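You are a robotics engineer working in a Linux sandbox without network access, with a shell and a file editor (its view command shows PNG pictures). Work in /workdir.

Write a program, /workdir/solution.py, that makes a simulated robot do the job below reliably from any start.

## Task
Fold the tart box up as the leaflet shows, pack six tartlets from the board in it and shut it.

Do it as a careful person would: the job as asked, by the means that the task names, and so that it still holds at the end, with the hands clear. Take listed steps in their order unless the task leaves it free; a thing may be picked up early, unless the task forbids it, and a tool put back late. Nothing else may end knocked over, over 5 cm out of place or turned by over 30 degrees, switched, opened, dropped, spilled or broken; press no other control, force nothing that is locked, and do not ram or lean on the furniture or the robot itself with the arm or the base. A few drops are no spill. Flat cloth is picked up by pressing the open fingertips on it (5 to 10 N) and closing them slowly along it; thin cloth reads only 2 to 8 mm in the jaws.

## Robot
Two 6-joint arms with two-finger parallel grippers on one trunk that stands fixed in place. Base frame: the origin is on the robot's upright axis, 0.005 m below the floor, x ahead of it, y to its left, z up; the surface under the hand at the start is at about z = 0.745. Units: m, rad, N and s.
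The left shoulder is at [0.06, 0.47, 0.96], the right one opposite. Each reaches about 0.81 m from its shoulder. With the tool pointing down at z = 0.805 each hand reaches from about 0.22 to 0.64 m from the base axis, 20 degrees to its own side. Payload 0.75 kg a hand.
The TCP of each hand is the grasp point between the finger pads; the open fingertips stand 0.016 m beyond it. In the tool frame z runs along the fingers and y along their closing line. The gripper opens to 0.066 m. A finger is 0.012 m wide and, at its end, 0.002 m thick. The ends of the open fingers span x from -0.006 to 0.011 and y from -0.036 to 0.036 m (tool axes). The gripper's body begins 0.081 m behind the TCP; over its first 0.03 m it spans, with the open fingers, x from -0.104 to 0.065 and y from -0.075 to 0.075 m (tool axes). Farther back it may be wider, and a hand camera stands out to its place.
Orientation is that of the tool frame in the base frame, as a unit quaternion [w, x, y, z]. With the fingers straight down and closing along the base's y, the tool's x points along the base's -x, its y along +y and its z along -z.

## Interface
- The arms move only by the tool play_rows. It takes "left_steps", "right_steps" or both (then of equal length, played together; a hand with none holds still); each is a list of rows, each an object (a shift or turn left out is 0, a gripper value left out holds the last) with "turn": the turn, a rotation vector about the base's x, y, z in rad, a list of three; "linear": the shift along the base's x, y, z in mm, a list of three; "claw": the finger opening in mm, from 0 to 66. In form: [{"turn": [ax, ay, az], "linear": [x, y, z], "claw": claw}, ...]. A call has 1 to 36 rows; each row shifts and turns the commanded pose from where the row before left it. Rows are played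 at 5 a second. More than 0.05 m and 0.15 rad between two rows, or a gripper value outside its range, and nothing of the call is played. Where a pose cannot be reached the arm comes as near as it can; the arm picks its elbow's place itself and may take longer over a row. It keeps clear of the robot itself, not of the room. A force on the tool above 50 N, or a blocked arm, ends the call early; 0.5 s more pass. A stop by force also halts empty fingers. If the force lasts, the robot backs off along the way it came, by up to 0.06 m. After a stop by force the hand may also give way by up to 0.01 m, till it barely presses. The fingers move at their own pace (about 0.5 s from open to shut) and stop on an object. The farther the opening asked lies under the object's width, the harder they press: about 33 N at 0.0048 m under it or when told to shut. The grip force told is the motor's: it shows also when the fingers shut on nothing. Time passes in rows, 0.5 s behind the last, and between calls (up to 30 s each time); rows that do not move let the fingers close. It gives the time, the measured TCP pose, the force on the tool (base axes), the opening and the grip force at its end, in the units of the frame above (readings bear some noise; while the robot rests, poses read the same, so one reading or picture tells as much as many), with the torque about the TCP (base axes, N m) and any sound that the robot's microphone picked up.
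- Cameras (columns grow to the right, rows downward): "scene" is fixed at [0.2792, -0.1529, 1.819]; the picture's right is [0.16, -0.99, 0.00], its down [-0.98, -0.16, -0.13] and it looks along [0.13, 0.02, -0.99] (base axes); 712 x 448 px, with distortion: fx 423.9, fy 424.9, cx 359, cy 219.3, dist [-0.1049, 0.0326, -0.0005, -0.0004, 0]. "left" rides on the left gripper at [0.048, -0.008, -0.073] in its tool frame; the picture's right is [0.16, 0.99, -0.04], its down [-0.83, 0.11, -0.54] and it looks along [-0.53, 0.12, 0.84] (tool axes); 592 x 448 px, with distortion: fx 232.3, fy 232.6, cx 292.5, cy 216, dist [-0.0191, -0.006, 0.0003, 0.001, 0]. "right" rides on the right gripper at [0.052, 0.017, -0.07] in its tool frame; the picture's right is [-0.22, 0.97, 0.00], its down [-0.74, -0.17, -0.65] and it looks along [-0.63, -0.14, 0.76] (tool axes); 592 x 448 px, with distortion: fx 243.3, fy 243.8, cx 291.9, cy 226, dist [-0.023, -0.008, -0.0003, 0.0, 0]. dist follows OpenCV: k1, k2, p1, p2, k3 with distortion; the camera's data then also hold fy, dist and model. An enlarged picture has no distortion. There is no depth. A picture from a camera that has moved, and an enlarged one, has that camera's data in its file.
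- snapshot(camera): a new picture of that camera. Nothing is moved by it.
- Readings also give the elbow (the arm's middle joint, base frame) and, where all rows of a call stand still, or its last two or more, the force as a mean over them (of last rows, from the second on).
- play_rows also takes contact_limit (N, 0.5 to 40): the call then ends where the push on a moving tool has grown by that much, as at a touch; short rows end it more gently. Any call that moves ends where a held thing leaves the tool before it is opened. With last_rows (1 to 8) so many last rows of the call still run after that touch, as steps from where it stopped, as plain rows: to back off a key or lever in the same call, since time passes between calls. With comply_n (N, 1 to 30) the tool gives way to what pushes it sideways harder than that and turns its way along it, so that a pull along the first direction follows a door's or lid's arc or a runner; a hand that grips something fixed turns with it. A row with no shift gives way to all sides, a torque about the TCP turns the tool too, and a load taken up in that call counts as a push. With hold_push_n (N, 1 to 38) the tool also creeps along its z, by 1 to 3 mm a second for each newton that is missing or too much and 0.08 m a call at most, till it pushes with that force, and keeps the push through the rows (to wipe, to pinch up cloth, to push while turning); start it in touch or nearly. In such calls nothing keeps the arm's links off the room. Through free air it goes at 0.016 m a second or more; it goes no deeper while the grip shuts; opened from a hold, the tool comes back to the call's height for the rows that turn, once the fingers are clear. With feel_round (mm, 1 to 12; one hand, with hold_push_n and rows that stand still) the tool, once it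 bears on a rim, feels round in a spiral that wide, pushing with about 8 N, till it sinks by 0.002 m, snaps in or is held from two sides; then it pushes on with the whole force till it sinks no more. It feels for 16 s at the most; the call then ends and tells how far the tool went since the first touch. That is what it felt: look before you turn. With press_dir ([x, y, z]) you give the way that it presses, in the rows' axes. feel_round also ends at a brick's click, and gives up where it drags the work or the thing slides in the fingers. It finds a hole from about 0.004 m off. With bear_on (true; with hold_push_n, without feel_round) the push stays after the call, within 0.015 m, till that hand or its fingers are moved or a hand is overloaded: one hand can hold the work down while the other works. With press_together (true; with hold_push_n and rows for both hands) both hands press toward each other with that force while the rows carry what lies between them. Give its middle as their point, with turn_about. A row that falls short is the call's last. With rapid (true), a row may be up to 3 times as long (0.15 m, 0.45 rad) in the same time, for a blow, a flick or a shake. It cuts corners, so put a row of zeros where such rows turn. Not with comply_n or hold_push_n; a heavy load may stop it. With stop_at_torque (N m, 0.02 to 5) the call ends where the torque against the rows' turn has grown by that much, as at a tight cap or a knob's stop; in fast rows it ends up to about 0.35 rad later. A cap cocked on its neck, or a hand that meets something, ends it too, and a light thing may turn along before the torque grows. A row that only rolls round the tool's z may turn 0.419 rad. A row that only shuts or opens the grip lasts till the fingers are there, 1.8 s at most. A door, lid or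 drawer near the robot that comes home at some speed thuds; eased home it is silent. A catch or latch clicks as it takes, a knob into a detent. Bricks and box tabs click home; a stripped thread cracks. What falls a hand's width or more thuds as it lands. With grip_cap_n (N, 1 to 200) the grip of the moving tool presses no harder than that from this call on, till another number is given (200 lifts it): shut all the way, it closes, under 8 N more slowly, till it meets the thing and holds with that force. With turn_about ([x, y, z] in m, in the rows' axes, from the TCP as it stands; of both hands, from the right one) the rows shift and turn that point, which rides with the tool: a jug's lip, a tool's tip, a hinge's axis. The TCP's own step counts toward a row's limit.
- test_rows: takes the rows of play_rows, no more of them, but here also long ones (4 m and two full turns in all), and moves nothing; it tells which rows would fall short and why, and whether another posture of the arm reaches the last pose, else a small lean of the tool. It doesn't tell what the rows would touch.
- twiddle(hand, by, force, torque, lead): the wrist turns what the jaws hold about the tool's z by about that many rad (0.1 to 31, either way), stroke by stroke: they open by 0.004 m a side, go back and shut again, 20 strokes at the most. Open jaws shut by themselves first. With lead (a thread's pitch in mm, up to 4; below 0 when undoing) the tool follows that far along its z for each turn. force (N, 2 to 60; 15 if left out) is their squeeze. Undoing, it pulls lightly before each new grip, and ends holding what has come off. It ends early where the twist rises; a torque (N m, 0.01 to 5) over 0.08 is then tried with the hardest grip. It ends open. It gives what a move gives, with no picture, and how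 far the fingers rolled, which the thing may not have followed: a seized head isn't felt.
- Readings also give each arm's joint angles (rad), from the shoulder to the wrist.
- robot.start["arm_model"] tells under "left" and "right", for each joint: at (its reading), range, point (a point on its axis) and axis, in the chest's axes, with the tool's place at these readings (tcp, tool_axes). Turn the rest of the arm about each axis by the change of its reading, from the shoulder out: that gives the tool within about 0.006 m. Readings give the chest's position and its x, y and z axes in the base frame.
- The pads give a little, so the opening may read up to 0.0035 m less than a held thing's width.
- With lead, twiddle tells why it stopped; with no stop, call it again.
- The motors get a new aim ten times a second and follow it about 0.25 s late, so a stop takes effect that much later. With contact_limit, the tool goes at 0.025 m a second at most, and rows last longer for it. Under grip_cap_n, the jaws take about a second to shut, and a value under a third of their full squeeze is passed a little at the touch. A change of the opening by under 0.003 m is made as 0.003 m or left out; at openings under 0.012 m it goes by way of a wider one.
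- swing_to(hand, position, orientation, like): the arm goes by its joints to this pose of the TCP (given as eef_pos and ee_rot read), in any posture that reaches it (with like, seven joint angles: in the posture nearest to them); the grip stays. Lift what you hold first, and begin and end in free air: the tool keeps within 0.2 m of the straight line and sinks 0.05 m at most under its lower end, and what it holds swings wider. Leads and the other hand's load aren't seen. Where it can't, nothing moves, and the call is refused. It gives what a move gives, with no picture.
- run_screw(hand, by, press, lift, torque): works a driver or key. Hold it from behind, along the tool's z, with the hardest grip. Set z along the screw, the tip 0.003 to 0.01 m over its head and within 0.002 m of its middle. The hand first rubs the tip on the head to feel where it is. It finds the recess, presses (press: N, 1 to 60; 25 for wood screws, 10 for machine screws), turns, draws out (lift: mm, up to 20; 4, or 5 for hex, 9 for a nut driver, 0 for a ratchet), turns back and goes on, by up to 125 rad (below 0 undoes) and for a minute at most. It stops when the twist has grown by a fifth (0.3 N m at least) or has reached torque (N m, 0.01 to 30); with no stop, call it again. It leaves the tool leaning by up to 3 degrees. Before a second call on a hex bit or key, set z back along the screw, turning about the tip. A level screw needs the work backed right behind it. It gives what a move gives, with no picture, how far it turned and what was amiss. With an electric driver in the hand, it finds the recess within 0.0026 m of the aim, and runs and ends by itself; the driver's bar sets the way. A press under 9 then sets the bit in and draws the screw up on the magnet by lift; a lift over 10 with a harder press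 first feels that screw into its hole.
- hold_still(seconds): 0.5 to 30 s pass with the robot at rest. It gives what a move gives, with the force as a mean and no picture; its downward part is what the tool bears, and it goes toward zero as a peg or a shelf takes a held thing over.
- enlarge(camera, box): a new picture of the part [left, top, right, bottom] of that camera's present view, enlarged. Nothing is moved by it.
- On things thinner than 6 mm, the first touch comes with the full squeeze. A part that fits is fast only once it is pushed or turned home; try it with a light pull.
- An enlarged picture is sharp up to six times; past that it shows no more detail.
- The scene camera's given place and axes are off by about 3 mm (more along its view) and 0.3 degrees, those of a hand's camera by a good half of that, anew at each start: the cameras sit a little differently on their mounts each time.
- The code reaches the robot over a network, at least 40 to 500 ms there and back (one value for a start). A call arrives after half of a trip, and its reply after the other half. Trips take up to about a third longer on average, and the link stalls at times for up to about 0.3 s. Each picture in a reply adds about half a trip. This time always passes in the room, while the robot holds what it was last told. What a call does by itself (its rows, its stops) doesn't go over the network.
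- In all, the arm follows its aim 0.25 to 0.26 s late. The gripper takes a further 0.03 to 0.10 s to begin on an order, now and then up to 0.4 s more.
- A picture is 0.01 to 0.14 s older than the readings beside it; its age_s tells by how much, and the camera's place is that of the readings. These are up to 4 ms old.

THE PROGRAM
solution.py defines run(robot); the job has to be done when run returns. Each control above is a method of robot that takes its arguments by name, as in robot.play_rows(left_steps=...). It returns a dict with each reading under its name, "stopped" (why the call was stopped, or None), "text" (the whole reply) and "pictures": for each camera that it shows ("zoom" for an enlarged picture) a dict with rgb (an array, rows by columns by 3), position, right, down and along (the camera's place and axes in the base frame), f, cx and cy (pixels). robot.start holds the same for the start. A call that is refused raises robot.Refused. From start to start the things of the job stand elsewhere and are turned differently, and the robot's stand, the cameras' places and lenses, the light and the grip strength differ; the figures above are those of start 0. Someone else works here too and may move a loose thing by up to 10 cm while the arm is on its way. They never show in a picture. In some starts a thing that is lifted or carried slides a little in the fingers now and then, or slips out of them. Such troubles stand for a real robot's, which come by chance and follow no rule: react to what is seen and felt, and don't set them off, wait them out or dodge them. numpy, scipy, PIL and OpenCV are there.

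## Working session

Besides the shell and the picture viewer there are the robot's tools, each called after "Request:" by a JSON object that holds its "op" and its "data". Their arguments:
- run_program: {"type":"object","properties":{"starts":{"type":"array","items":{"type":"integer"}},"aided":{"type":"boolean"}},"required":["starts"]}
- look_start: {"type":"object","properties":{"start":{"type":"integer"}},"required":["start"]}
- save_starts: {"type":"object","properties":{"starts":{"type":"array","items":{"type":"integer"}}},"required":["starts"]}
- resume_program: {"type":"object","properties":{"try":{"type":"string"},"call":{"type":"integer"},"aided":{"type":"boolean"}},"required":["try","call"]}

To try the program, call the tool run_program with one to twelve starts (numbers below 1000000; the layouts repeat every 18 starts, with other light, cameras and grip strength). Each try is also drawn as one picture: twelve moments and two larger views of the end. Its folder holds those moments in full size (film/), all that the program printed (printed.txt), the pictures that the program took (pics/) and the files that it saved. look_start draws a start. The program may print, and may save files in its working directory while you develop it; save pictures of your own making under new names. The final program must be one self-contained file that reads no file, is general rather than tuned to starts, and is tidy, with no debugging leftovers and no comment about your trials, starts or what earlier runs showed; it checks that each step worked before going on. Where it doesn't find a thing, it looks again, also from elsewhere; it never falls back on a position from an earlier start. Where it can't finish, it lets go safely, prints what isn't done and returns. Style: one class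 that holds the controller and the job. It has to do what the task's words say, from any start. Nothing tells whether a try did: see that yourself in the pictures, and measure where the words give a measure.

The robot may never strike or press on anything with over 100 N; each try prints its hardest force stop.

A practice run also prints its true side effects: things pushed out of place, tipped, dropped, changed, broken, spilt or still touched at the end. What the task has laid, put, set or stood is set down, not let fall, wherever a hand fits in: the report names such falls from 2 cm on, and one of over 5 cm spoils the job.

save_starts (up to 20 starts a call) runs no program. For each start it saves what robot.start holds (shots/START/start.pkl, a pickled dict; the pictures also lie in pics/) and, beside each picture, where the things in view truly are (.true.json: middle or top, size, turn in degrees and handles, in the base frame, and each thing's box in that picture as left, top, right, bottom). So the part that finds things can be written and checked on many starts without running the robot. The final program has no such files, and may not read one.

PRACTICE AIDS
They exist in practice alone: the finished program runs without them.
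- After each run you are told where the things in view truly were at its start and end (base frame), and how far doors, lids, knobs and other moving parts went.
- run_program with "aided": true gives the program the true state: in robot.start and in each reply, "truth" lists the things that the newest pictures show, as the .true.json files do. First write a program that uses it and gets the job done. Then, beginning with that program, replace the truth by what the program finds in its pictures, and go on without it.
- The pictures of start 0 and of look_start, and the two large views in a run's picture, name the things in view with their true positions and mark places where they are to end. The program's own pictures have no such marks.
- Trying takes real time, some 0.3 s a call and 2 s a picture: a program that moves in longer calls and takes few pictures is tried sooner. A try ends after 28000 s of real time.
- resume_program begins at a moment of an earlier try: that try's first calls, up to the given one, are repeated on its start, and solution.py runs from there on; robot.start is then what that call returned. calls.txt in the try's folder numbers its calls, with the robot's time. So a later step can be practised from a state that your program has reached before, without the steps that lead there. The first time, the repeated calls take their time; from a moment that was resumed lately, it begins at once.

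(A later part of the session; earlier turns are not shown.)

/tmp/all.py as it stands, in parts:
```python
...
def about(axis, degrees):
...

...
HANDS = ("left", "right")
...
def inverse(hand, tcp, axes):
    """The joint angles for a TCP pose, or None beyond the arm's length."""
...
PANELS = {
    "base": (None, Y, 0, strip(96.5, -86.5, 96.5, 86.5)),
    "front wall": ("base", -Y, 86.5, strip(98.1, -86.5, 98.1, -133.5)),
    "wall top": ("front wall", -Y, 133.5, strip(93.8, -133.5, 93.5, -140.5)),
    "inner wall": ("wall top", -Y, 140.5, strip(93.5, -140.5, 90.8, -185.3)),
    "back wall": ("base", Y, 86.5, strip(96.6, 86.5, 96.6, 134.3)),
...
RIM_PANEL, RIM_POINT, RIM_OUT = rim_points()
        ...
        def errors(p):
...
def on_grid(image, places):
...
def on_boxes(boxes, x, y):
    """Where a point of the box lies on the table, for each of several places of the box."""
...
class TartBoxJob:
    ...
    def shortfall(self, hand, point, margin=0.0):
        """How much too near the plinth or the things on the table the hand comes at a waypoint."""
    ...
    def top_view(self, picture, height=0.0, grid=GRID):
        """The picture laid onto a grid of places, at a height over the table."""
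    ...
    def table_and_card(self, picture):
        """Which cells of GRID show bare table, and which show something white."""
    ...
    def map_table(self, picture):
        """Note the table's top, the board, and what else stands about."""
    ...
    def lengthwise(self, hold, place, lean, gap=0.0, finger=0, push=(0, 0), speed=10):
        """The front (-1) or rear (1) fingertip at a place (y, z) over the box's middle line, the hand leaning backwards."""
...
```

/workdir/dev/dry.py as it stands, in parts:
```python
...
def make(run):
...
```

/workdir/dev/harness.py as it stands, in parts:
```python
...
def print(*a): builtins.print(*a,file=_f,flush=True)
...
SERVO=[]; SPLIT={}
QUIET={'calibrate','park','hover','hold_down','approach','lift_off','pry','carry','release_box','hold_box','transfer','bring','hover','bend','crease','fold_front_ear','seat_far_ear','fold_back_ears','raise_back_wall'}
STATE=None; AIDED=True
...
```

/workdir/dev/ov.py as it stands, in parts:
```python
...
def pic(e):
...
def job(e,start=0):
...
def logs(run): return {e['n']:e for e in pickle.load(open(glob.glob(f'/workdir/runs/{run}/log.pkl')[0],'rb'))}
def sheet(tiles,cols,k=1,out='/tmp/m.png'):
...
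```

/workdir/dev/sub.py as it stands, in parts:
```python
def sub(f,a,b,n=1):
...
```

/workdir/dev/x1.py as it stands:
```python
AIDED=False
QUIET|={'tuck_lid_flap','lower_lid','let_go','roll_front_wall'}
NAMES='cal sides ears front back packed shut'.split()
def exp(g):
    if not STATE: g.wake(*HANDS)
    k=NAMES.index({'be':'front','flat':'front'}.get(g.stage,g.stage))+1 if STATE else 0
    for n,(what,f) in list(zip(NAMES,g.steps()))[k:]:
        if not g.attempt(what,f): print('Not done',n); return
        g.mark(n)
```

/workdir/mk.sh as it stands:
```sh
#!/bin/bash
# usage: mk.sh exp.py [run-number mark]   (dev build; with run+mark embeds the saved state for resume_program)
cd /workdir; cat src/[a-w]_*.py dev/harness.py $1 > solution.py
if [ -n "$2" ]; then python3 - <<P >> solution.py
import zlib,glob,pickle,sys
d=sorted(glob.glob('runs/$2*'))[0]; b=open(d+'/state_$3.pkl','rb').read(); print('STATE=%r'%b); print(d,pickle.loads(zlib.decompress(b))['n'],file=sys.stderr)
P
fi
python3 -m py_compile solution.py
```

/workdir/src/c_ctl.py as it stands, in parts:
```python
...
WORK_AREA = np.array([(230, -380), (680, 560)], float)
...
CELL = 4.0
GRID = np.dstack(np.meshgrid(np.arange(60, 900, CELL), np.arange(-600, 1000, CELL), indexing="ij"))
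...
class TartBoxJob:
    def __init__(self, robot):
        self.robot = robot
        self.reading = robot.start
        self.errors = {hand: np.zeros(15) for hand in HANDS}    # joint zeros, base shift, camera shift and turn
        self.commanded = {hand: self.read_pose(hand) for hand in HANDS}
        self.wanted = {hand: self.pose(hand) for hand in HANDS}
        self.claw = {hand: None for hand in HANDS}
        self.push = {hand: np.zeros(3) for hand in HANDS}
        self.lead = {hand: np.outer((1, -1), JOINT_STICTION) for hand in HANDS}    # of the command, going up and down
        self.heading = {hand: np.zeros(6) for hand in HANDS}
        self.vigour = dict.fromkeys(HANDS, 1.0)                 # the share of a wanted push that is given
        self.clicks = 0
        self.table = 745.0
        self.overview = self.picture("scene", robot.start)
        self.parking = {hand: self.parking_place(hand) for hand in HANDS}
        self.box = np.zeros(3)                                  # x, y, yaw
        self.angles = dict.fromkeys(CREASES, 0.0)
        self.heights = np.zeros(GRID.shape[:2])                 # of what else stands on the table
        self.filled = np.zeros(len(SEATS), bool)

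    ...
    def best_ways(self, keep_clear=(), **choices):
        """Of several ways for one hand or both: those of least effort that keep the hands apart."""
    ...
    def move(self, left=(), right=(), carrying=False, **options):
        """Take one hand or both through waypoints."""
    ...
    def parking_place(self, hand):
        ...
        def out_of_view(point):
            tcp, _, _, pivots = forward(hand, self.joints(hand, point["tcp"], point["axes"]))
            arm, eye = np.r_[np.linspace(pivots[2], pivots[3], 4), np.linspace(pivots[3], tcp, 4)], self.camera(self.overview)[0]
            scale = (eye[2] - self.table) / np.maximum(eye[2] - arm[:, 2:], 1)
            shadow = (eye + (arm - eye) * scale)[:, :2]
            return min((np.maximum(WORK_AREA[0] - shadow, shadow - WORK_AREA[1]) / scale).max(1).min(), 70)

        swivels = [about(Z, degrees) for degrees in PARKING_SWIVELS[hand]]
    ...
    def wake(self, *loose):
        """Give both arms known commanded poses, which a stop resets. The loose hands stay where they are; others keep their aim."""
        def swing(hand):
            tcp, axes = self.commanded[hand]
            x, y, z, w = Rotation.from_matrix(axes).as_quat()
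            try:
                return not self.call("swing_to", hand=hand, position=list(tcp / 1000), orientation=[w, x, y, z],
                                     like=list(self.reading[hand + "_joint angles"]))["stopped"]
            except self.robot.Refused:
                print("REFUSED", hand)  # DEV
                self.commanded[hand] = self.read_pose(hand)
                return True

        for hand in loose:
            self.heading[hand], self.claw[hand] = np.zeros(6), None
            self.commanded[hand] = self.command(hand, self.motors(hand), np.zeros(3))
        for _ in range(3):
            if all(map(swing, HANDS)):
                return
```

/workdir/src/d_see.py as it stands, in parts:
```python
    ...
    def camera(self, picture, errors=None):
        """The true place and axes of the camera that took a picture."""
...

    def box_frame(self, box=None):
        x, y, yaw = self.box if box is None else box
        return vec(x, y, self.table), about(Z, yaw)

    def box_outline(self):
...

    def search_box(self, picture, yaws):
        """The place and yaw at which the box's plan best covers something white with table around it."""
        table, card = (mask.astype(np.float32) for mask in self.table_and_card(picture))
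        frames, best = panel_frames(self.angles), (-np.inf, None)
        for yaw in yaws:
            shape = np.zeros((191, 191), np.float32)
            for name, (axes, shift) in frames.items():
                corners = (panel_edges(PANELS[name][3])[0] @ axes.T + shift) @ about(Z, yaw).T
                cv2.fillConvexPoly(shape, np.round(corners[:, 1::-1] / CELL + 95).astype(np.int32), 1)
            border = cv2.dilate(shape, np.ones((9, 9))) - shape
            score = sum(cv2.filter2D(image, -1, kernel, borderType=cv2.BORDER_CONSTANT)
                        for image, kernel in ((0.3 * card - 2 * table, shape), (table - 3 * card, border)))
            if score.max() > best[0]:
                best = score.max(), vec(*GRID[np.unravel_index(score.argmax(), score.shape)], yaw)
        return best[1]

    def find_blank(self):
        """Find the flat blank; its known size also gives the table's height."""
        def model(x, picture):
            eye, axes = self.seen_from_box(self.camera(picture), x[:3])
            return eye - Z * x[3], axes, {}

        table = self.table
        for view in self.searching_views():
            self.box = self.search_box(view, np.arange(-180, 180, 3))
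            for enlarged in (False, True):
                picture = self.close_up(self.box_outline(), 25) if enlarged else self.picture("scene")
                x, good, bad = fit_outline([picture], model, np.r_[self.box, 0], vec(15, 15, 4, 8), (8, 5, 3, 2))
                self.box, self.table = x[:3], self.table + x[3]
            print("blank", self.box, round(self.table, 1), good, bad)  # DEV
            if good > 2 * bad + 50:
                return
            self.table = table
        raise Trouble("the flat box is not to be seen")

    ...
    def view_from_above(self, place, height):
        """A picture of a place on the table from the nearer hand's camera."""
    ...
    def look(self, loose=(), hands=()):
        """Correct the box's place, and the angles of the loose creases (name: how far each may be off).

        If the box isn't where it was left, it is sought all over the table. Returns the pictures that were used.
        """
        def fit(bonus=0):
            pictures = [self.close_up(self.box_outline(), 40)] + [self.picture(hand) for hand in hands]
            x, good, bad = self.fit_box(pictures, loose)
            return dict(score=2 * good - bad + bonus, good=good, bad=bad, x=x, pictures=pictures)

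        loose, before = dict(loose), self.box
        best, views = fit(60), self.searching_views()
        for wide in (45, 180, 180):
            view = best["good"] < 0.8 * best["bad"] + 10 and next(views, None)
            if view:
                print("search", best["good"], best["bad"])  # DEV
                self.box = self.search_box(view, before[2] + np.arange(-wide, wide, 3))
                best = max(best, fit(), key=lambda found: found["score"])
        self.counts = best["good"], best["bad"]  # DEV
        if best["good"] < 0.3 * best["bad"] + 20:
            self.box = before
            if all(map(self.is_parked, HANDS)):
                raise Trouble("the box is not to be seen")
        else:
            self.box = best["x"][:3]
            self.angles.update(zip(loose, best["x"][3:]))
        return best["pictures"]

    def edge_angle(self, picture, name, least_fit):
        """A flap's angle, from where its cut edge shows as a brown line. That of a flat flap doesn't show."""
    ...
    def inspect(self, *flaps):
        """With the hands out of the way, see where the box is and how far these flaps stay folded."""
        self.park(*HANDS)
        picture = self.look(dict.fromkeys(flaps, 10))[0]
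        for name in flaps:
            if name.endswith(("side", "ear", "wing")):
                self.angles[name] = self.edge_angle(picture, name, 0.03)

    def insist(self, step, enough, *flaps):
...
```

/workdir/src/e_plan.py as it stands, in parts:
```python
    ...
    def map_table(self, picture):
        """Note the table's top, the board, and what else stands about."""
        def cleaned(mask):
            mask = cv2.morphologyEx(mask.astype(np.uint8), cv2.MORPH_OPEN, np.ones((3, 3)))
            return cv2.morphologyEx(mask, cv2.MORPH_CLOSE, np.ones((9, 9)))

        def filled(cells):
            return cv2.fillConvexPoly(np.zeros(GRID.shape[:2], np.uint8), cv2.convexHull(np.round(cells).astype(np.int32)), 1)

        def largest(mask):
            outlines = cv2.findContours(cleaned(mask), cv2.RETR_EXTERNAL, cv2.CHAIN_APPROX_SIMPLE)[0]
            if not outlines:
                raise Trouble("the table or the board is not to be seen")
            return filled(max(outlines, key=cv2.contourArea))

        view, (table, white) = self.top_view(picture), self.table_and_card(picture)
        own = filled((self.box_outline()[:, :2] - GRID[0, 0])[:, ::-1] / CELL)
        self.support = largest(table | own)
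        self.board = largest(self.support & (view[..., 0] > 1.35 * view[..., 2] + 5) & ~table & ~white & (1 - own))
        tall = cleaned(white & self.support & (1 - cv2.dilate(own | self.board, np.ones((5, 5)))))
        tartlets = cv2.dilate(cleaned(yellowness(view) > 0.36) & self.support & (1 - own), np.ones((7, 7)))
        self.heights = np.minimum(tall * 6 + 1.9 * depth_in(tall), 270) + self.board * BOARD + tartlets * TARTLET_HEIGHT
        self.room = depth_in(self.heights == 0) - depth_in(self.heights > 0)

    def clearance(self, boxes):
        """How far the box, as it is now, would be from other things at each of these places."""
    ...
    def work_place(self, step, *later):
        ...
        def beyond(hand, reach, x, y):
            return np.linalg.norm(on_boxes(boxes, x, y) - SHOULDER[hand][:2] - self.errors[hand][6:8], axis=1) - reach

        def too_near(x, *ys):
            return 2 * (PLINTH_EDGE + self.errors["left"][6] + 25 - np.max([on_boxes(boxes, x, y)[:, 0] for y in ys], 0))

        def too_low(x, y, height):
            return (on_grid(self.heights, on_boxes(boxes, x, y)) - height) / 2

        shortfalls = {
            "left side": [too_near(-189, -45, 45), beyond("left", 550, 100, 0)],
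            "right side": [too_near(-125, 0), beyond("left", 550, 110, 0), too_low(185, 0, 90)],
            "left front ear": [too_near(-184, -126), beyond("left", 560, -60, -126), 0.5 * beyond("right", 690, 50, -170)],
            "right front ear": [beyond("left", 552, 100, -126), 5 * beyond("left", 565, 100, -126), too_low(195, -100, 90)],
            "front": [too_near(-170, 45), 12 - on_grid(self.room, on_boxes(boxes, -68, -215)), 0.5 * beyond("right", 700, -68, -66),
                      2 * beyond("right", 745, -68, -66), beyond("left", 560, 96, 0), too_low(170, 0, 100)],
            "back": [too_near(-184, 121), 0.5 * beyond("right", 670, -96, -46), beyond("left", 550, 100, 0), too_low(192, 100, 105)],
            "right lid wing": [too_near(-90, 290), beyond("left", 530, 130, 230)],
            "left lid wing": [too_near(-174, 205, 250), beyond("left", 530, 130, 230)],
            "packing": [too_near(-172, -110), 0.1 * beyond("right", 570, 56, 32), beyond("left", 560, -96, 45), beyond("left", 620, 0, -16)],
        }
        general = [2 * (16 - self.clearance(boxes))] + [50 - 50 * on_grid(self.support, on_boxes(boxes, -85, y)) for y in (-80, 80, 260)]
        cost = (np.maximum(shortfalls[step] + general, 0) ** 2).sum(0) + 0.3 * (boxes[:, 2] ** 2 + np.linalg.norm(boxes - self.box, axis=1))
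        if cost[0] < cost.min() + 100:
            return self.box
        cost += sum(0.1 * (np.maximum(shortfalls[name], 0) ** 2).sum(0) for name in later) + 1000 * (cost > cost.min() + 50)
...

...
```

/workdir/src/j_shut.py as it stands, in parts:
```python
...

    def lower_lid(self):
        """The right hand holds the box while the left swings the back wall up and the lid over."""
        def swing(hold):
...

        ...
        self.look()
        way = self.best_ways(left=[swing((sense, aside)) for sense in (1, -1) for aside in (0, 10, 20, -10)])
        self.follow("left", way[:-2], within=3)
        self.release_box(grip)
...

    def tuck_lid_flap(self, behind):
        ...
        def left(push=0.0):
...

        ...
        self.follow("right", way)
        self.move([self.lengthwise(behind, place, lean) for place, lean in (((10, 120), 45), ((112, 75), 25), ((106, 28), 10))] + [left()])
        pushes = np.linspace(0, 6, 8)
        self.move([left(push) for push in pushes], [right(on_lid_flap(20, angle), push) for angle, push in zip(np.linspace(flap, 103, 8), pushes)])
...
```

View /tmp/m.png

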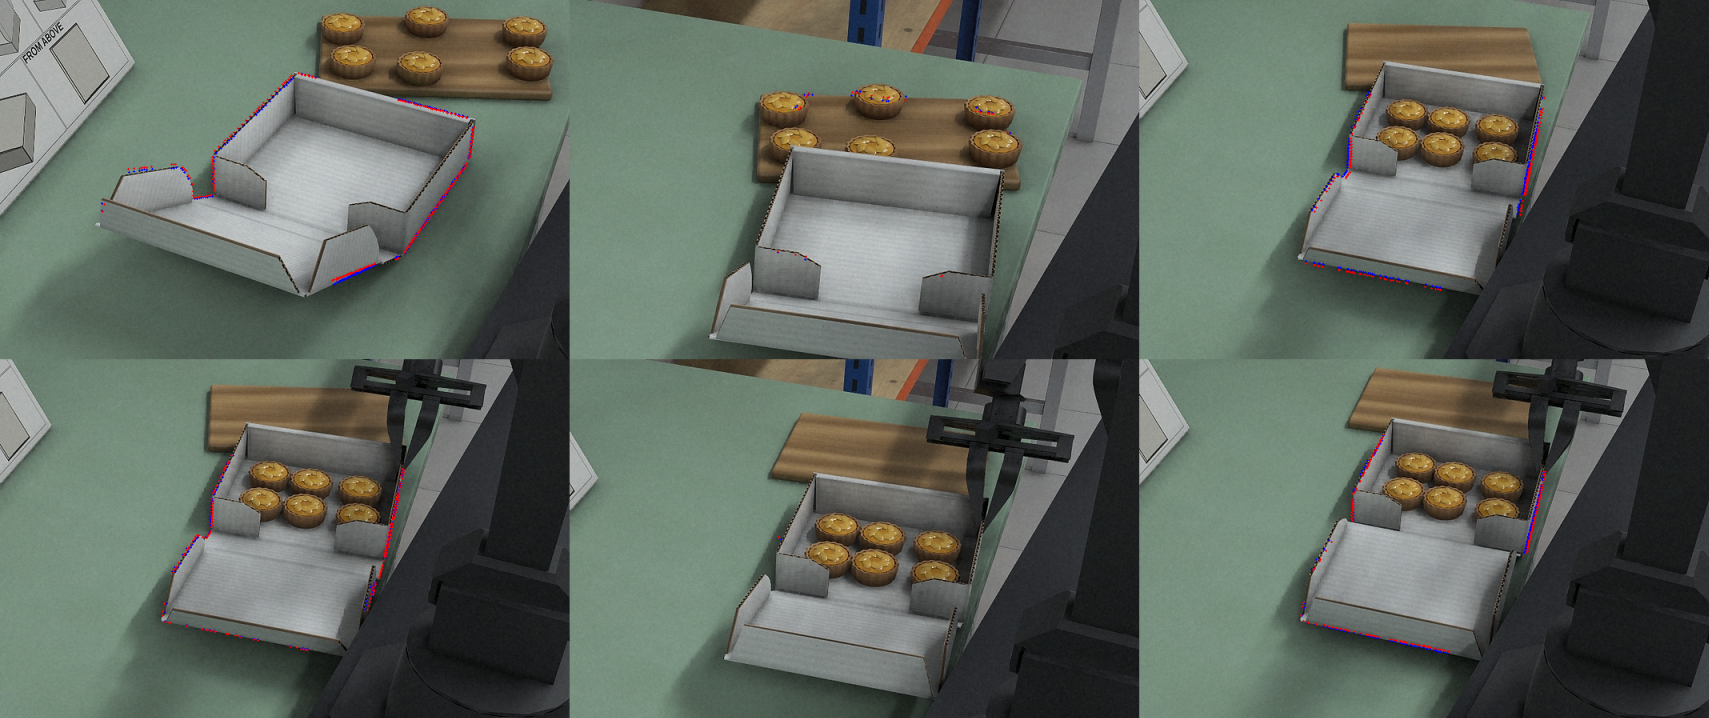

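```bash
cd /workdir && cat >> dev/dry.py <<'E'
def at_mark(run,m):
    g=make(run); st=pickle.loads(zlib.decompress(open(f'/workdir/runs/{run}/state_{m}.pkl','rb').read()))
    for k in ('box','table','errors','angles','heights','room','support','board'): setattr(g,k,st[k])
    g.wanted={h:(g.parking[h]['tcp'],g.parking[h]['axes']) for h in HANDS}
    return g
E
python3 - <<'E'
s=open('/workdir/dev/dry.py').read(); a,b=s.split("if __name__"); b,c=b.split("def at_mark"); open('/workdir/dev/dry.py','w').write(a+"def at_mark"+c+"if __name__"+b)
E
cat > /tmp/t.py <<'E'
exec(open('/workdir/dev/dry.py').read().split("if __name__")[0])
g=at_mark('110_start119','packed'); print(g.box,g.errors['left'])
under = (383, 60, 24), (343, 30, 24), (243, 50, 24), (135, 57, 66)
for hold in [(s,a) for s in (1,-1) for a in (-10,0,10,20)]:
    W=[g.lengthwise(hold,(y,z),45,gap,1) for y,z,gap in under]+[g.lengthwise(hold,p,l) for p,l in (((10, 120), 45), ((112, 75), 25), ((106, 28), 10))]
    print(hold,[round(g.shortfall('left',p)) for p in W])
    if hold[1] in (0,20):
        for p in W[::3]: print('    ',np.round(inverse('left',p['tcp'],p['axes']),2).tolist())
E
python3 /tmp/t.py
```

```text
[391.1 202.1  -2.4] [ 0.4 -0.  -0.2 -2.1  2.2  4.8  8.1 -1.5  1.5 -0.9  1.3  0.4  0.  -0.1  0. ]
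(1, -10) [0, 19, 21, 0, 0, 0, 0]
(1, 0) [0, 16, 22, 0, 0, 0, 0]
     [0.63, 0.6, 1.71, -0.6, 1.42, 0.95]
     [-0.01, 0.36, 2.12, -1.0, 0.99, 0.75]
     [-0.35, 0.38, 2.05, -0.27, 0.68, -0.1]
(1, 10) [0, 8, 16, 0, 0, 0, 0]
(1, 20) [0, 3, 8, 0, 0, 0, 1000]
     [0.73, 0.48, 1.99, -0.89, 1.18, 1.2]
     [-0.04, 0.23, 2.41, -1.54, 0.73, 1.21]
     [-0.43, 0.27, 2.32, -0.12, 0.16, -0.31]
(-1, -10) [0, 19, 21, 0, 0, 0, 0]
(-1, 0) [0, 16, 22, 0, 0, 0, 0]
     [0.64, 0.59, 1.74, -0.59, 1.41, -2.18]
     [-0.01, 0.35, 2.15, -1.01, 0.99, -2.38]
     [-0.36, 0.37, 2.07, -0.27, 0.67, 3.04]
(-1, 10) [0, 8, 15, 0, 0, 0, 0]
(-1, 20) [0, 3, 7, 0, 0, 0, 1000]
     [0.74, 0.48, 2.01, -0.89, 1.17, -1.92]
     [-0.04, 0.23, 2.43, -1.56, 0.73, -1.91]
     [-0.44, 0.26, 2.34, -0.11, 0.15, 2.82]
```

```bash
cd /workdir && python3 - <<'E'
exec(open('dev/sub.py').read())
sub('src/d_see.py','''                self.angles[name] = self.edge_angle(picture, name, 0.03)
''','''                middle = self.box_outline()[RIM_PANEL == list(PANELS).index(name), :2].mean(0)
                self.angles[name] = self.edge_angle(picture, name, 0.05) or self.edge_angle(self.view_from_above(middle, 180), name, 0.013)
''')
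sub('src/d_see.py','''    def search_box(self, picture, yaws):
        """The place and yaw at which the box's plan best covers something white with table around it."""''','''    def search_box(self, picture, within, turned):
        """The place and yaw, so near the present ones, at which the box's plan best covers something white with table around it."""''')
sub('src/d_see.py','''        for yaw in yaws:
            shape''','''        for yaw in self.box[2] + np.arange(-turned, turned, 3):
            shape''')
sub('src/d_see.py','''            if score.max() > best[0]:''','''            score[np.linalg.norm(GRID - self.box[:2], axis=2) > within] = -np.inf
            if score.max() > best[0]:''')
sub('src/d_see.py','''            self.box = self.search_box(view, np.arange(-180, 180, 3))''','''            self.box = np.zeros(3)
            self.box = self.search_box(view, np.inf, 180)''')
sub('src/d_see.py','''        If the box isn't where it was left, it is sought all over the table. Returns the pictures that were used.''','''        If no hand is on the box and it isn't where it was left, it is sought round about. Returns the pictures that were used.''')
sub('src/d_see.py','''        for wide in (45, 180, 180):
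            view = best["good"] < 0.8 * best["bad"] + 10 and next(views, None)
            if view:
                print("search", best["good"], best["bad"])  # DEV
                self.box = self.search_box(view, before[2] + np.arange(-wide, wide, 3))
                best = max(best, fit(), key=lambda found: found["score"])
''','''        while best["good"] < 0.8 * best["bad"] + 10 and not np.any(list(self.push.values())) and (view := next(views, None)):
            print("search", best["good"], best["bad"])  # DEV
            self.box = self.search_box(view, 220, 60)
            best, self.box = max(best, fit(), key=lambda found: found["score"]), before
''')
sub('src/d_see.py','''            self.box = before
            if all(map''','''            if all(map''')
sub('src/e_plan.py','''        own = filled((self.box_outline()[:, :2] - GRID[0, 0])[:, ::-1] / CELL)
        self.support = largest(table | own)
        self.board = largest(self.support & (view[..., 0] > 1.35 * view[..., 2] + 5) & ~table & ~white & (1 - own))
''','''        own = filled((np.r_[self.box_outline(), self.shadow(self.box_outline())][:, :2] - GRID[0, 0])[:, ::-1] / CELL)
        self.support = largest(table | own)
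        self.board = largest(np.where(own, self.board, self.support & (view[..., 0] > 1.35 * view[..., 2] + 5) & ~table & ~white))
''')
sub('src/c_ctl.py','''            arm, eye = np.r_[np.linspace(pivots[2], pivots[3], 4), np.linspace(pivots[3], tcp, 4)], self.camera(self.overview)[0]
            scale = (eye[2] - self.table) / np.maximum(eye[2] - arm[:, 2:], 1)
            shadow = (eye + (arm - eye) * scale)[:, :2]
            return min((np.maximum(WORK_AREA[0] - shadow, shadow - WORK_AREA[1]) / scale).max(1).min(), 70)
''','''            arm, eye = np.r_[np.linspace(pivots[2], pivots[3], 4), np.linspace(pivots[3], tcp, 4)], self.camera(self.overview)[0]
            shadow, nearness = self.shadow(arm)[:, :2], (eye[2] - arm[:, 2]) / (eye[2] - self.table)
            return min((np.maximum(WORK_AREA[0] - shadow, shadow - WORK_AREA[1]).max(1) * nearness).min(), 70)
''')
sub('src/d_see.py','''    def box_frame(self''','''    def shadow(self, points):
        """The places on the table that these points hide from the scene camera."""
        eye = self.camera(self.overview)[0]
        return eye + (points - eye) * (eye[2] - self.table) / np.maximum(eye[2] - points[:, 2:], 1)

    def box_frame(self''')
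sub('src/c_ctl.py','''        self.filled = np''','''        self.board = np.zeros(GRID.shape[:2], np.uint8)
        self.support = self.room = None                         # the table's top, and the distance to the things on it
        self.filled = np''')
sub('src/e_plan.py','''"packing": [too_near(-172, -110), 0.1''','''"packing": [too_near(-172, -110), too_near(-90, 336), 0.1''')
sub('src/j_shut.py','''        way = self.best_ways(left=[swing((sense, aside)) for sense in (1, -1) for aside in (0, 10, 20, -10)])
''','''        holds = [(sense, aside) for sense in (1, -1) for aside in (0, 10, 20, -10)]
        way = self.best_ways(left=[swing(hold) + self.backing(hold) for hold in holds])[:-4]
''')
sub('src/j_shut.py','''        self.move([self.lengthwise(behind, place, lean) for place, lean in (((10, 120), 45), ((112, 75), 25), ((106, 28), 10))] + [left()])
''','''        self.move(self.backing(behind))
''')
sub('src/j_shut.py','''    def lower_lid(self):''','''    def backing(self, hold):
        """The left hand's way from the lid to behind the back wall."""
        return [self.lengthwise(hold, (y, z), lean) for y, z, lean in ((10, 120, 45), (112, 75, 25), (106, 28, 10), (94, 28, 10))]

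    def lower_lid(self):''')
E
grep -n "backing" -A3 src/j_shut.py | head -30; sed -n '/mark sides/,/mark ears/p' runs/110_start38/out.txt | cut -c1-150; python3 dev/sv.py 110_start38 84 135 | grep -v park | cut -c1-130
```

```text
11:    def backing(self, hold):
12-        """The left hand's way from the lid to behind the back wall."""
13-        return [self.lengthwise(hold, (y, z), lean) for y, z, lean in ((10, 120, 45), (112, 75, 25), (106, 28, 10), (94, 28, 10))]
14-
--
26:        way = self.best_ways(left=[swing(hold) + self.backing(hold) for hold in holds])[:-4]
27-        self.follow("left", way[:-2], within=3)
28-        self.release_box(grip)
29-        self.move(way[-2:])
--
47:        self.move(self.backing(behind))
48-        pushes = np.linspace(0, 6, 8)
49-        self.move([left(push) for push in pushes], [right(on_lid_flap(20, angle), push) for angle, push in zip(np.linspace(flap, 103, 8), pushes)])
50-        for push in (6, 8, 10, 12, 14):
== mark sides 124 t=381
135 look (10 5 -4) lfe~82 222/68 lfe=3 rs=81
edge lfe 5.0 0.089
145 look (-13 -6 4) lfe~83 246/42 lfe=78 ls=72 fw=-1
edge lfe 78.0 0.112
153 look (5 -3 -2) rfe~89 253/38 fw=0 rfe=81
edge rfe 81.0 0.101
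== mark ears 153 t=514
84 pry l want (112 -0 2) off (-1 1 -0) push (-6 -0 -30) F (14 -5 27) z (-4 21 -98)
85 pry l want (105 -0 19) off (-9 5 -6) push (-8 -0 -34) F (2 -2 34) z (48 23 -85)
86 pry l want (109 -0 21) off (-5 5 -3) push (0 0 -30) F (-9 7 31) z (49 22 -84)
87 lift_off l want (114 -0 60) off (-0 0 -2) push (0 0 0) F (-0 1 -4) z (-1 20 -98)
88 hover l want (114 -6 165) off (-1 1 -3) push (0 0 0) F (-1 -0 -3) z (-1 -0 -100)
91 approach l want (115 -1 9) off (0 -0 -1) push (0 0 0) F (1 -1 2) z (-4 21 -98)
92 hold_down l want (115 -1 2) off (-1 1 0) push (-3 -0 -30) F (4 -0 33) z (-4 21 -98)
93 pry l want (114 -1 2) off (-0 1 -0) push (-6 -0 -30) F (15 -6 28) z (-4 21 -98)
94 pry l want (107 -1 19) off (-1 6 -4) push (-8 -0 -34) F (11 -0 24) z (49 22 -84)
95 pry l want (115 -1 3) off (2 1 -0) push (0 0 -30) F (-2 2 31) z (1 21 -98)
96 pry l want (112 -1 2) off (-3 0 -1) push (-6 -0 -30) F (-3 4 34) z (-5 21 -98)
97 pry l want (101 -1 20) off (-1 7 -4) push (-8 -0 -34) F (10 1 28) z (62 22 -75)
98 pry l want (115 -1 3) off (2 -0 -0) push (0 0 -30) F (-4 4 32) z (1 20 -98)
99 pry l want (108 -1 2) off (-3 -0 -1) push (-6 -0 -30) F (-5 6 36) z (-6 21 -98)
100 pry l want (96 -1 15) off (1 6 -2) push (-8 -0 -34) F (9 -1 31) z (61 22 -76)
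101 pry l want (115 -1 3) off (1 -1 -0) push (0 0 -30) F (-5 4 31) z (0 21 -98)
102 lift_off l want (115 -1 60) off (0 -1 -2) push (0 0 0) F (-1 0 -4) z (-0 21 -98)
103 let_go l want (115 -11 102) off (-0 -0 -2) push (0 0 0) F (-1 1 -4) z (-0 21 -98)
105 let_go r want (-118 -822 285) off (1 -1 1) push (0 0 0) F (-0 1 -3) z (2 -1 -100)
108 hover l want (105 -6 165) off (-1 -0 -1) push (0 0 0) F (-8 4 -1) z (-0 -0 -100)
111 approach l want (102 -0 9) off (2 -0 -1) push (0 0 0) F (2 -1 2) z (-3 21 -98)
112 hold_down l want (102 -0 2) off (-0 0 0) push (-3 0 -30) F (8 -3 32) z (-4 21 -98)
113 pry l want (99 -0 2) off (0 0 -0) push (-6 0 -30) F (13 -6 25) z (-3 20 -98)
114 pry l want (81 -0 10) off (-4 4 -4) push (-8 0 -34) F (8 -2 28) z (42 22 -88)
115 pry l want (102 -0 3) off (-0 -0 -0) push (0 0 -30) F (-6 3 32) z (-1 21 -98)
116 lift_off l want (105 -0 60) off (-1 -1 -2) push (0 0 0) F (-1 -0 -4) z (-0 20 -98)
117 hover l want (114 -6 165) off (-1 1 -2) push (0 0 0) F (-1 -0 -4) z (0 0 -100)
120 approach l want (101 0 36) off (-0 0 -1) push (0 0 0) F (0 -1 3) z (-0 -0 -100)
122 crease l want (102 0 81) off (1 -1 -1) push (0 0 0) F (0 -1 -4) z (-0 -0 -100)
125 approach r want (81 -170 12) off (-2 5 1) push (0 0 0) F (-6 -4 3) z (13 69 -71)
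126 approach r want (81 -170 12) off (2 1 -1) push (0 0 0) F (7 7 -3) z (14 68 -72)
127 fold_front_e r want (81 -170 3) off (2 2 3) push (0 0 -11) F (-5 -6 16) z (13 69 -71)
129 approach l want (-104 -104 37) off (-1 2 -3) push (0 0 0) F (-1 -1 2) z (14 0 -99)
130 approach l want (-104 -104 37) off (-0 1 0) push (0 0 0) F (-0 1 -3) z (14 0 -99)
132 fold_front_e l want (-59 -83 83) off (0 -1 1) push (0 0 0) F (1 1 -4) z (14 -0 -99)
133 fold_front_e r want (81 -170 12) off (0 -2 -5) push (0 0 0) F (8 7 -7) z (13 68 -72)
```

```bash
cd /workdir && grep -n "def greenness" -A4 src/b_vis.py; cat > /tmp/t.py <<'E'
exec(open('/workdir/dev/ov.py').read())
import zlib
T=[]
for r in ('110_start36','110_start142','110_start102','110_start119','110_start101','110_start121','110_start127','110_start38','105_start44'):
    L=logs(r); e=[e for e in L.values() if e['pic']['camera']=='scene' and pic(e)['rgb'].shape[1]==712][0]
    j,p=job(e); j.overview=p; v=j.top_view(p); t,w=j.table_and_card(p)
    o=v.copy(); o[t]=o[t]*.7+(0,70,0); o[w]=o[w]*.6+(90,0,0)
    st=pickle.loads(zlib.decompress(open(f'/workdir/runs/{r}/state_cal.pkl','rb').read()))
    j.box=st['box']; j.table=st['table']; j.map_table(p)
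    o[cv2.Canny(j.support*255,1,1)>0]=(0,0,255)
    T.append(np.clip(o,0,255).astype(np.uint8)[::-1,::-1])
sheet(T,3,1.2)
E
./mk.sh dev/x1.py; python3 /tmp/t.py
```

```text
20:def greenness(colours):
21-    return np.log((colours[..., 1] + 8) / (colours[..., 0] + 8))
22-
23-
24-def yellowness(colours):
```

View /tmp/m.png

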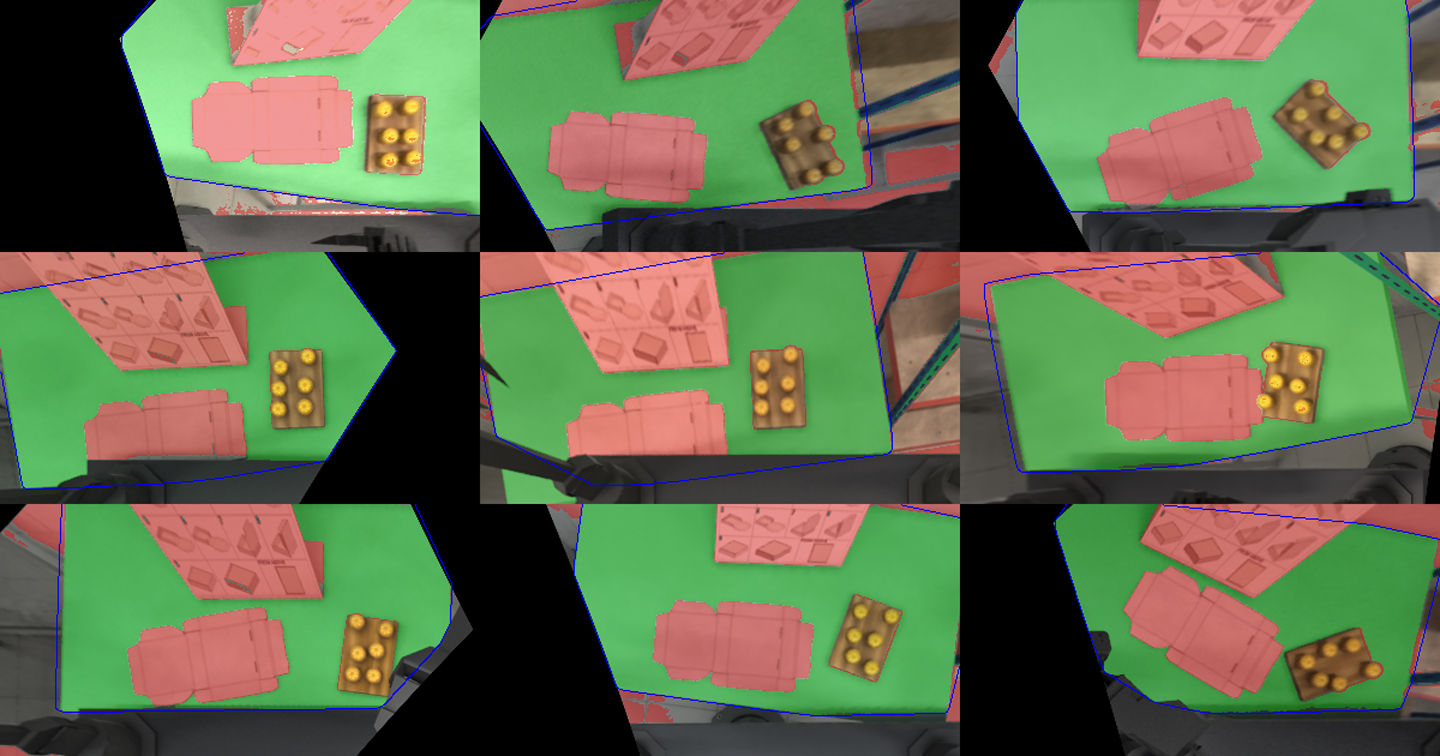

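```bash
cd /workdir && python3 - <<'E'
exec(open('dev/sub.py').read())
sub('src/e_plan.py','''        shortfalls = {''','''        def off_table(x, y):
            return 50 - 50 * on_grid(self.support, on_boxes(boxes, x, y))

        shortfalls = {''')
sub('src/e_plan.py','''"left lid wing": [too_near(-174, 205, 250), beyond("left", 530, 130, 230)]''','''"left lid wing": [too_near(-174, 205, 250), beyond("left", 530, 130, 230), off_table(-85, 260)]''')
sub('src/e_plan.py','''[2 * (16 - self.clearance(boxes))] + [50 - 50 * on_grid(self.support, on_boxes(boxes, -85, y)) for y in (-80, 80, 260)]''','''[2 * (16 - self.clearance(boxes)), off_table(-85, -80), off_table(-85, 80)]''')
sub('dev/harness.py',"'lift_off','pry','carry'","'lift_off','carry'")
E
./mk.sh dev/x1.py; python3 dev/dry.py 110_start{36,142,102,119,101,121,127,38} 2>&1
```

```text
110_start36
goal left side [408. 244.   0.] [128.]
plan 63 3
plan 64 8
goal back [404. 196.   0.] [164.]
goal left lid wing [404. 188.   0.] [180.]
dry ok, cpu 18 s, sim 745 s
110_start142
goal left side [396. 252.   0.] [28.]
plan 63 1
plan 64 5
goal back [392. 204.   0.] [76.]
dry ok, cpu 18 s, sim 729 s
110_start102
goal right front ear [384. 228.   0.] [102.3]
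plan 63 1
plan 64 5
goal back [400. 192.   0.] [156.8]
dry ok, cpu 17 s, sim 721 s
110_start119
goal right side [368. 308.   5.] [16.]
goal left side [392.  304.    7.5] [8.]
goal left front ear [384. 300.   5.] [8.]
plan 242 15
   fold_front_ear:1183 room 479 r4/5
   fold_front_ear:1186 room 63 r0/4 r1/4 r2/4 r3/4
goal right front ear [368.  304.    2.5] [12.8]
goal front [376.  300.    2.5] [8.]
plan 62 3
plan 57 6
   take_over_front_wall:1252 room -8
goal back [404. 208.  10.] [8.]
plan 206 110
   fold_back_ears:1337 room 70 l7/8
goal right lid wing [372.  204.    2.5] [16.]
goal left lid wing [380.  204.   -2.5] [16.]
goal back [388.  204.   -2.5] [16.]
dry ok, cpu 20 s, sim 859 s
110_start101
goal right side [368. 300.   5.] [16.]
goal left side [388. 292.  10.] [8.]
goal left front ear [376.  296.    7.5] [14.4]
plan 216 11
   fold_front_ear:1183 room 492 r0/3 r1/3 r2/3
   fold_front_ear:1186 room 59 r0/4 r1/4 r2/4
goal right front ear [372. 296.   5.] [16.]
goal front [384.  300.    7.5] [12.]
goal back [404. 196.  10.] [8.]
plan 226 110
   fold_back_ears:1337 room 70 l7/8
goal right lid wing [368.  196.    2.5] [16.]
goal left lid wing [376.  200.   -2.5] [16.]
goal back [384.  200.   -2.5] [16.]
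dry ok, cpu 21 s, sim 870 s
110_start121
goal right side [404. 252.   0.] [56.]
plan 59 -2
plan 62 2
plan 64 7
goal back [404. 200.   0.] [92.]
dry ok, cpu 17 s, sim 727 s
110_start127
goal left side [412.  252.    2.5] [32.]
plan 63 9
goal back [412. 200.   0.] [55.2]
dry ok, cpu 17 s, sim 744 s
110_start38
goal left side [392. 252.   0.] [168.]
plan 63 0
plan 64 5
   take_over_front_wall:1252 room 5
   inspect:899 room -1
goal back [388. 208.   0.] [208.8]
dry ok, cpu 18 s, sim 745 s
```

```bash
cd /workdir && python3 dev/sv.py 110_start142 224 254 | cut -c1-130
```

```text
225 approach l want (-105 45 28) off (1 -2 -6) push (0 0 0) F (0 -1 2) z (-0 -0 -100)
226 approach l want (-105 45 28) off (-0 1 -5) push (0 0 0) F (3 -3 -3) z (-0 0 -100)
227 approach l want (-105 45 28) off (3 -1 0) push (0 0 0) F (0 1 -4) z (0 -0 -100)
228 approach l want (-105 45 28) off (0 -0 -0) push (0 0 0) F (3 -1 -2) z (0 -0 -100)
229 roll_front_w l want (-90 45 60) off (-0 -1 -3) push (0 0 0) F (-3 1 1) z (-16 0 -99)
230 approach r want (-71 -188 19) off (-1 1 -1) push (0 0 0) F (-1 -7 4) z (29 49 -82)
231 roll_front_w r want (-71 -156 21) off (4 -5 -4) push (0 0 0) F (-2 -13 4) z (29 48 -83)
232 roll_front_w l want (-97 45 30) off (1 4 -1) push (0 0 -20) F (-1 6 48) z (0 1 -100)
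235 roll_front_w r want (-63 -134 60) off (-0 0 0) push (0 0 0) F (-1 -5 0) z (36 57 -74)
236 let_go l want (-97 49 74) off (-0 0 4) push (0 0 0) F (-0 0 -4) z (1 1 -100)
237 park l want (-302 -51 245) off (-2 3 6) push (0 0 0) F (-0 -1 -3) z (0 -1 -100)
238 let_go r want (-80 -159 95) off (0 2 -1) push (0 0 0) F (3 7 -3) z (37 58 -73)
239 park r want (-47 -833 245) off (1 -0 3) push (0 0 0) F (4 -1 1) z (1 -0 -100)
241 approach l want (-101 -19 26) off (1 1 -1) push (0 0 0) F (0 -0 2) z (-0 0 -100)
242 carry l want (-103 -57 71) off (0 -1 0) push (0 0 0) F (0 -0 -4) z (-0 -0 -100)
243 park l want (-302 -51 245) off (-2 2 1) push (0 0 0) F (2 -4 1) z (-0 -0 -100)
245 approach l want (-108 68 28) off (0 2 -2) push (0 0 0) F (1 0 2) z (-1 0 -100)
246 approach l want (-108 68 28) off (2 1 -1) push (0 0 0) F (0 1 -4) z (0 -0 -100)
247 roll_front_w l want (-94 68 60) off (1 -2 0) push (0 0 0) F (-5 2 0) z (-15 0 -99)
248 approach r want (-74 -165 18) off (1 2 2) push (0 0 0) F (-2 -7 4) z (31 49 -82)
249 approach r want (-74 -165 18) off (1 2 1) push (0 0 0) F (2 2 1) z (32 48 -82)
250 roll_front_w r want (-74 -133 20) off (2 -3 -0) push (0 0 0) F (-3 -11 3) z (32 47 -82)
251 roll_front_w l want (-101 68 30) off (2 -1 1) push (0 0 -20) F (2 1 34) z (0 0 -100)
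252 roll_front_w r want (-82 -22 61) off (0 1 1) push (-0 1 -8) F (1 -4 12) z (48 73 -49)
253 roll_front_w l want (-101 68 75) off (0 -2 1) push (0 0 0) F (1 0 -3) z (1 -0 -100)
```

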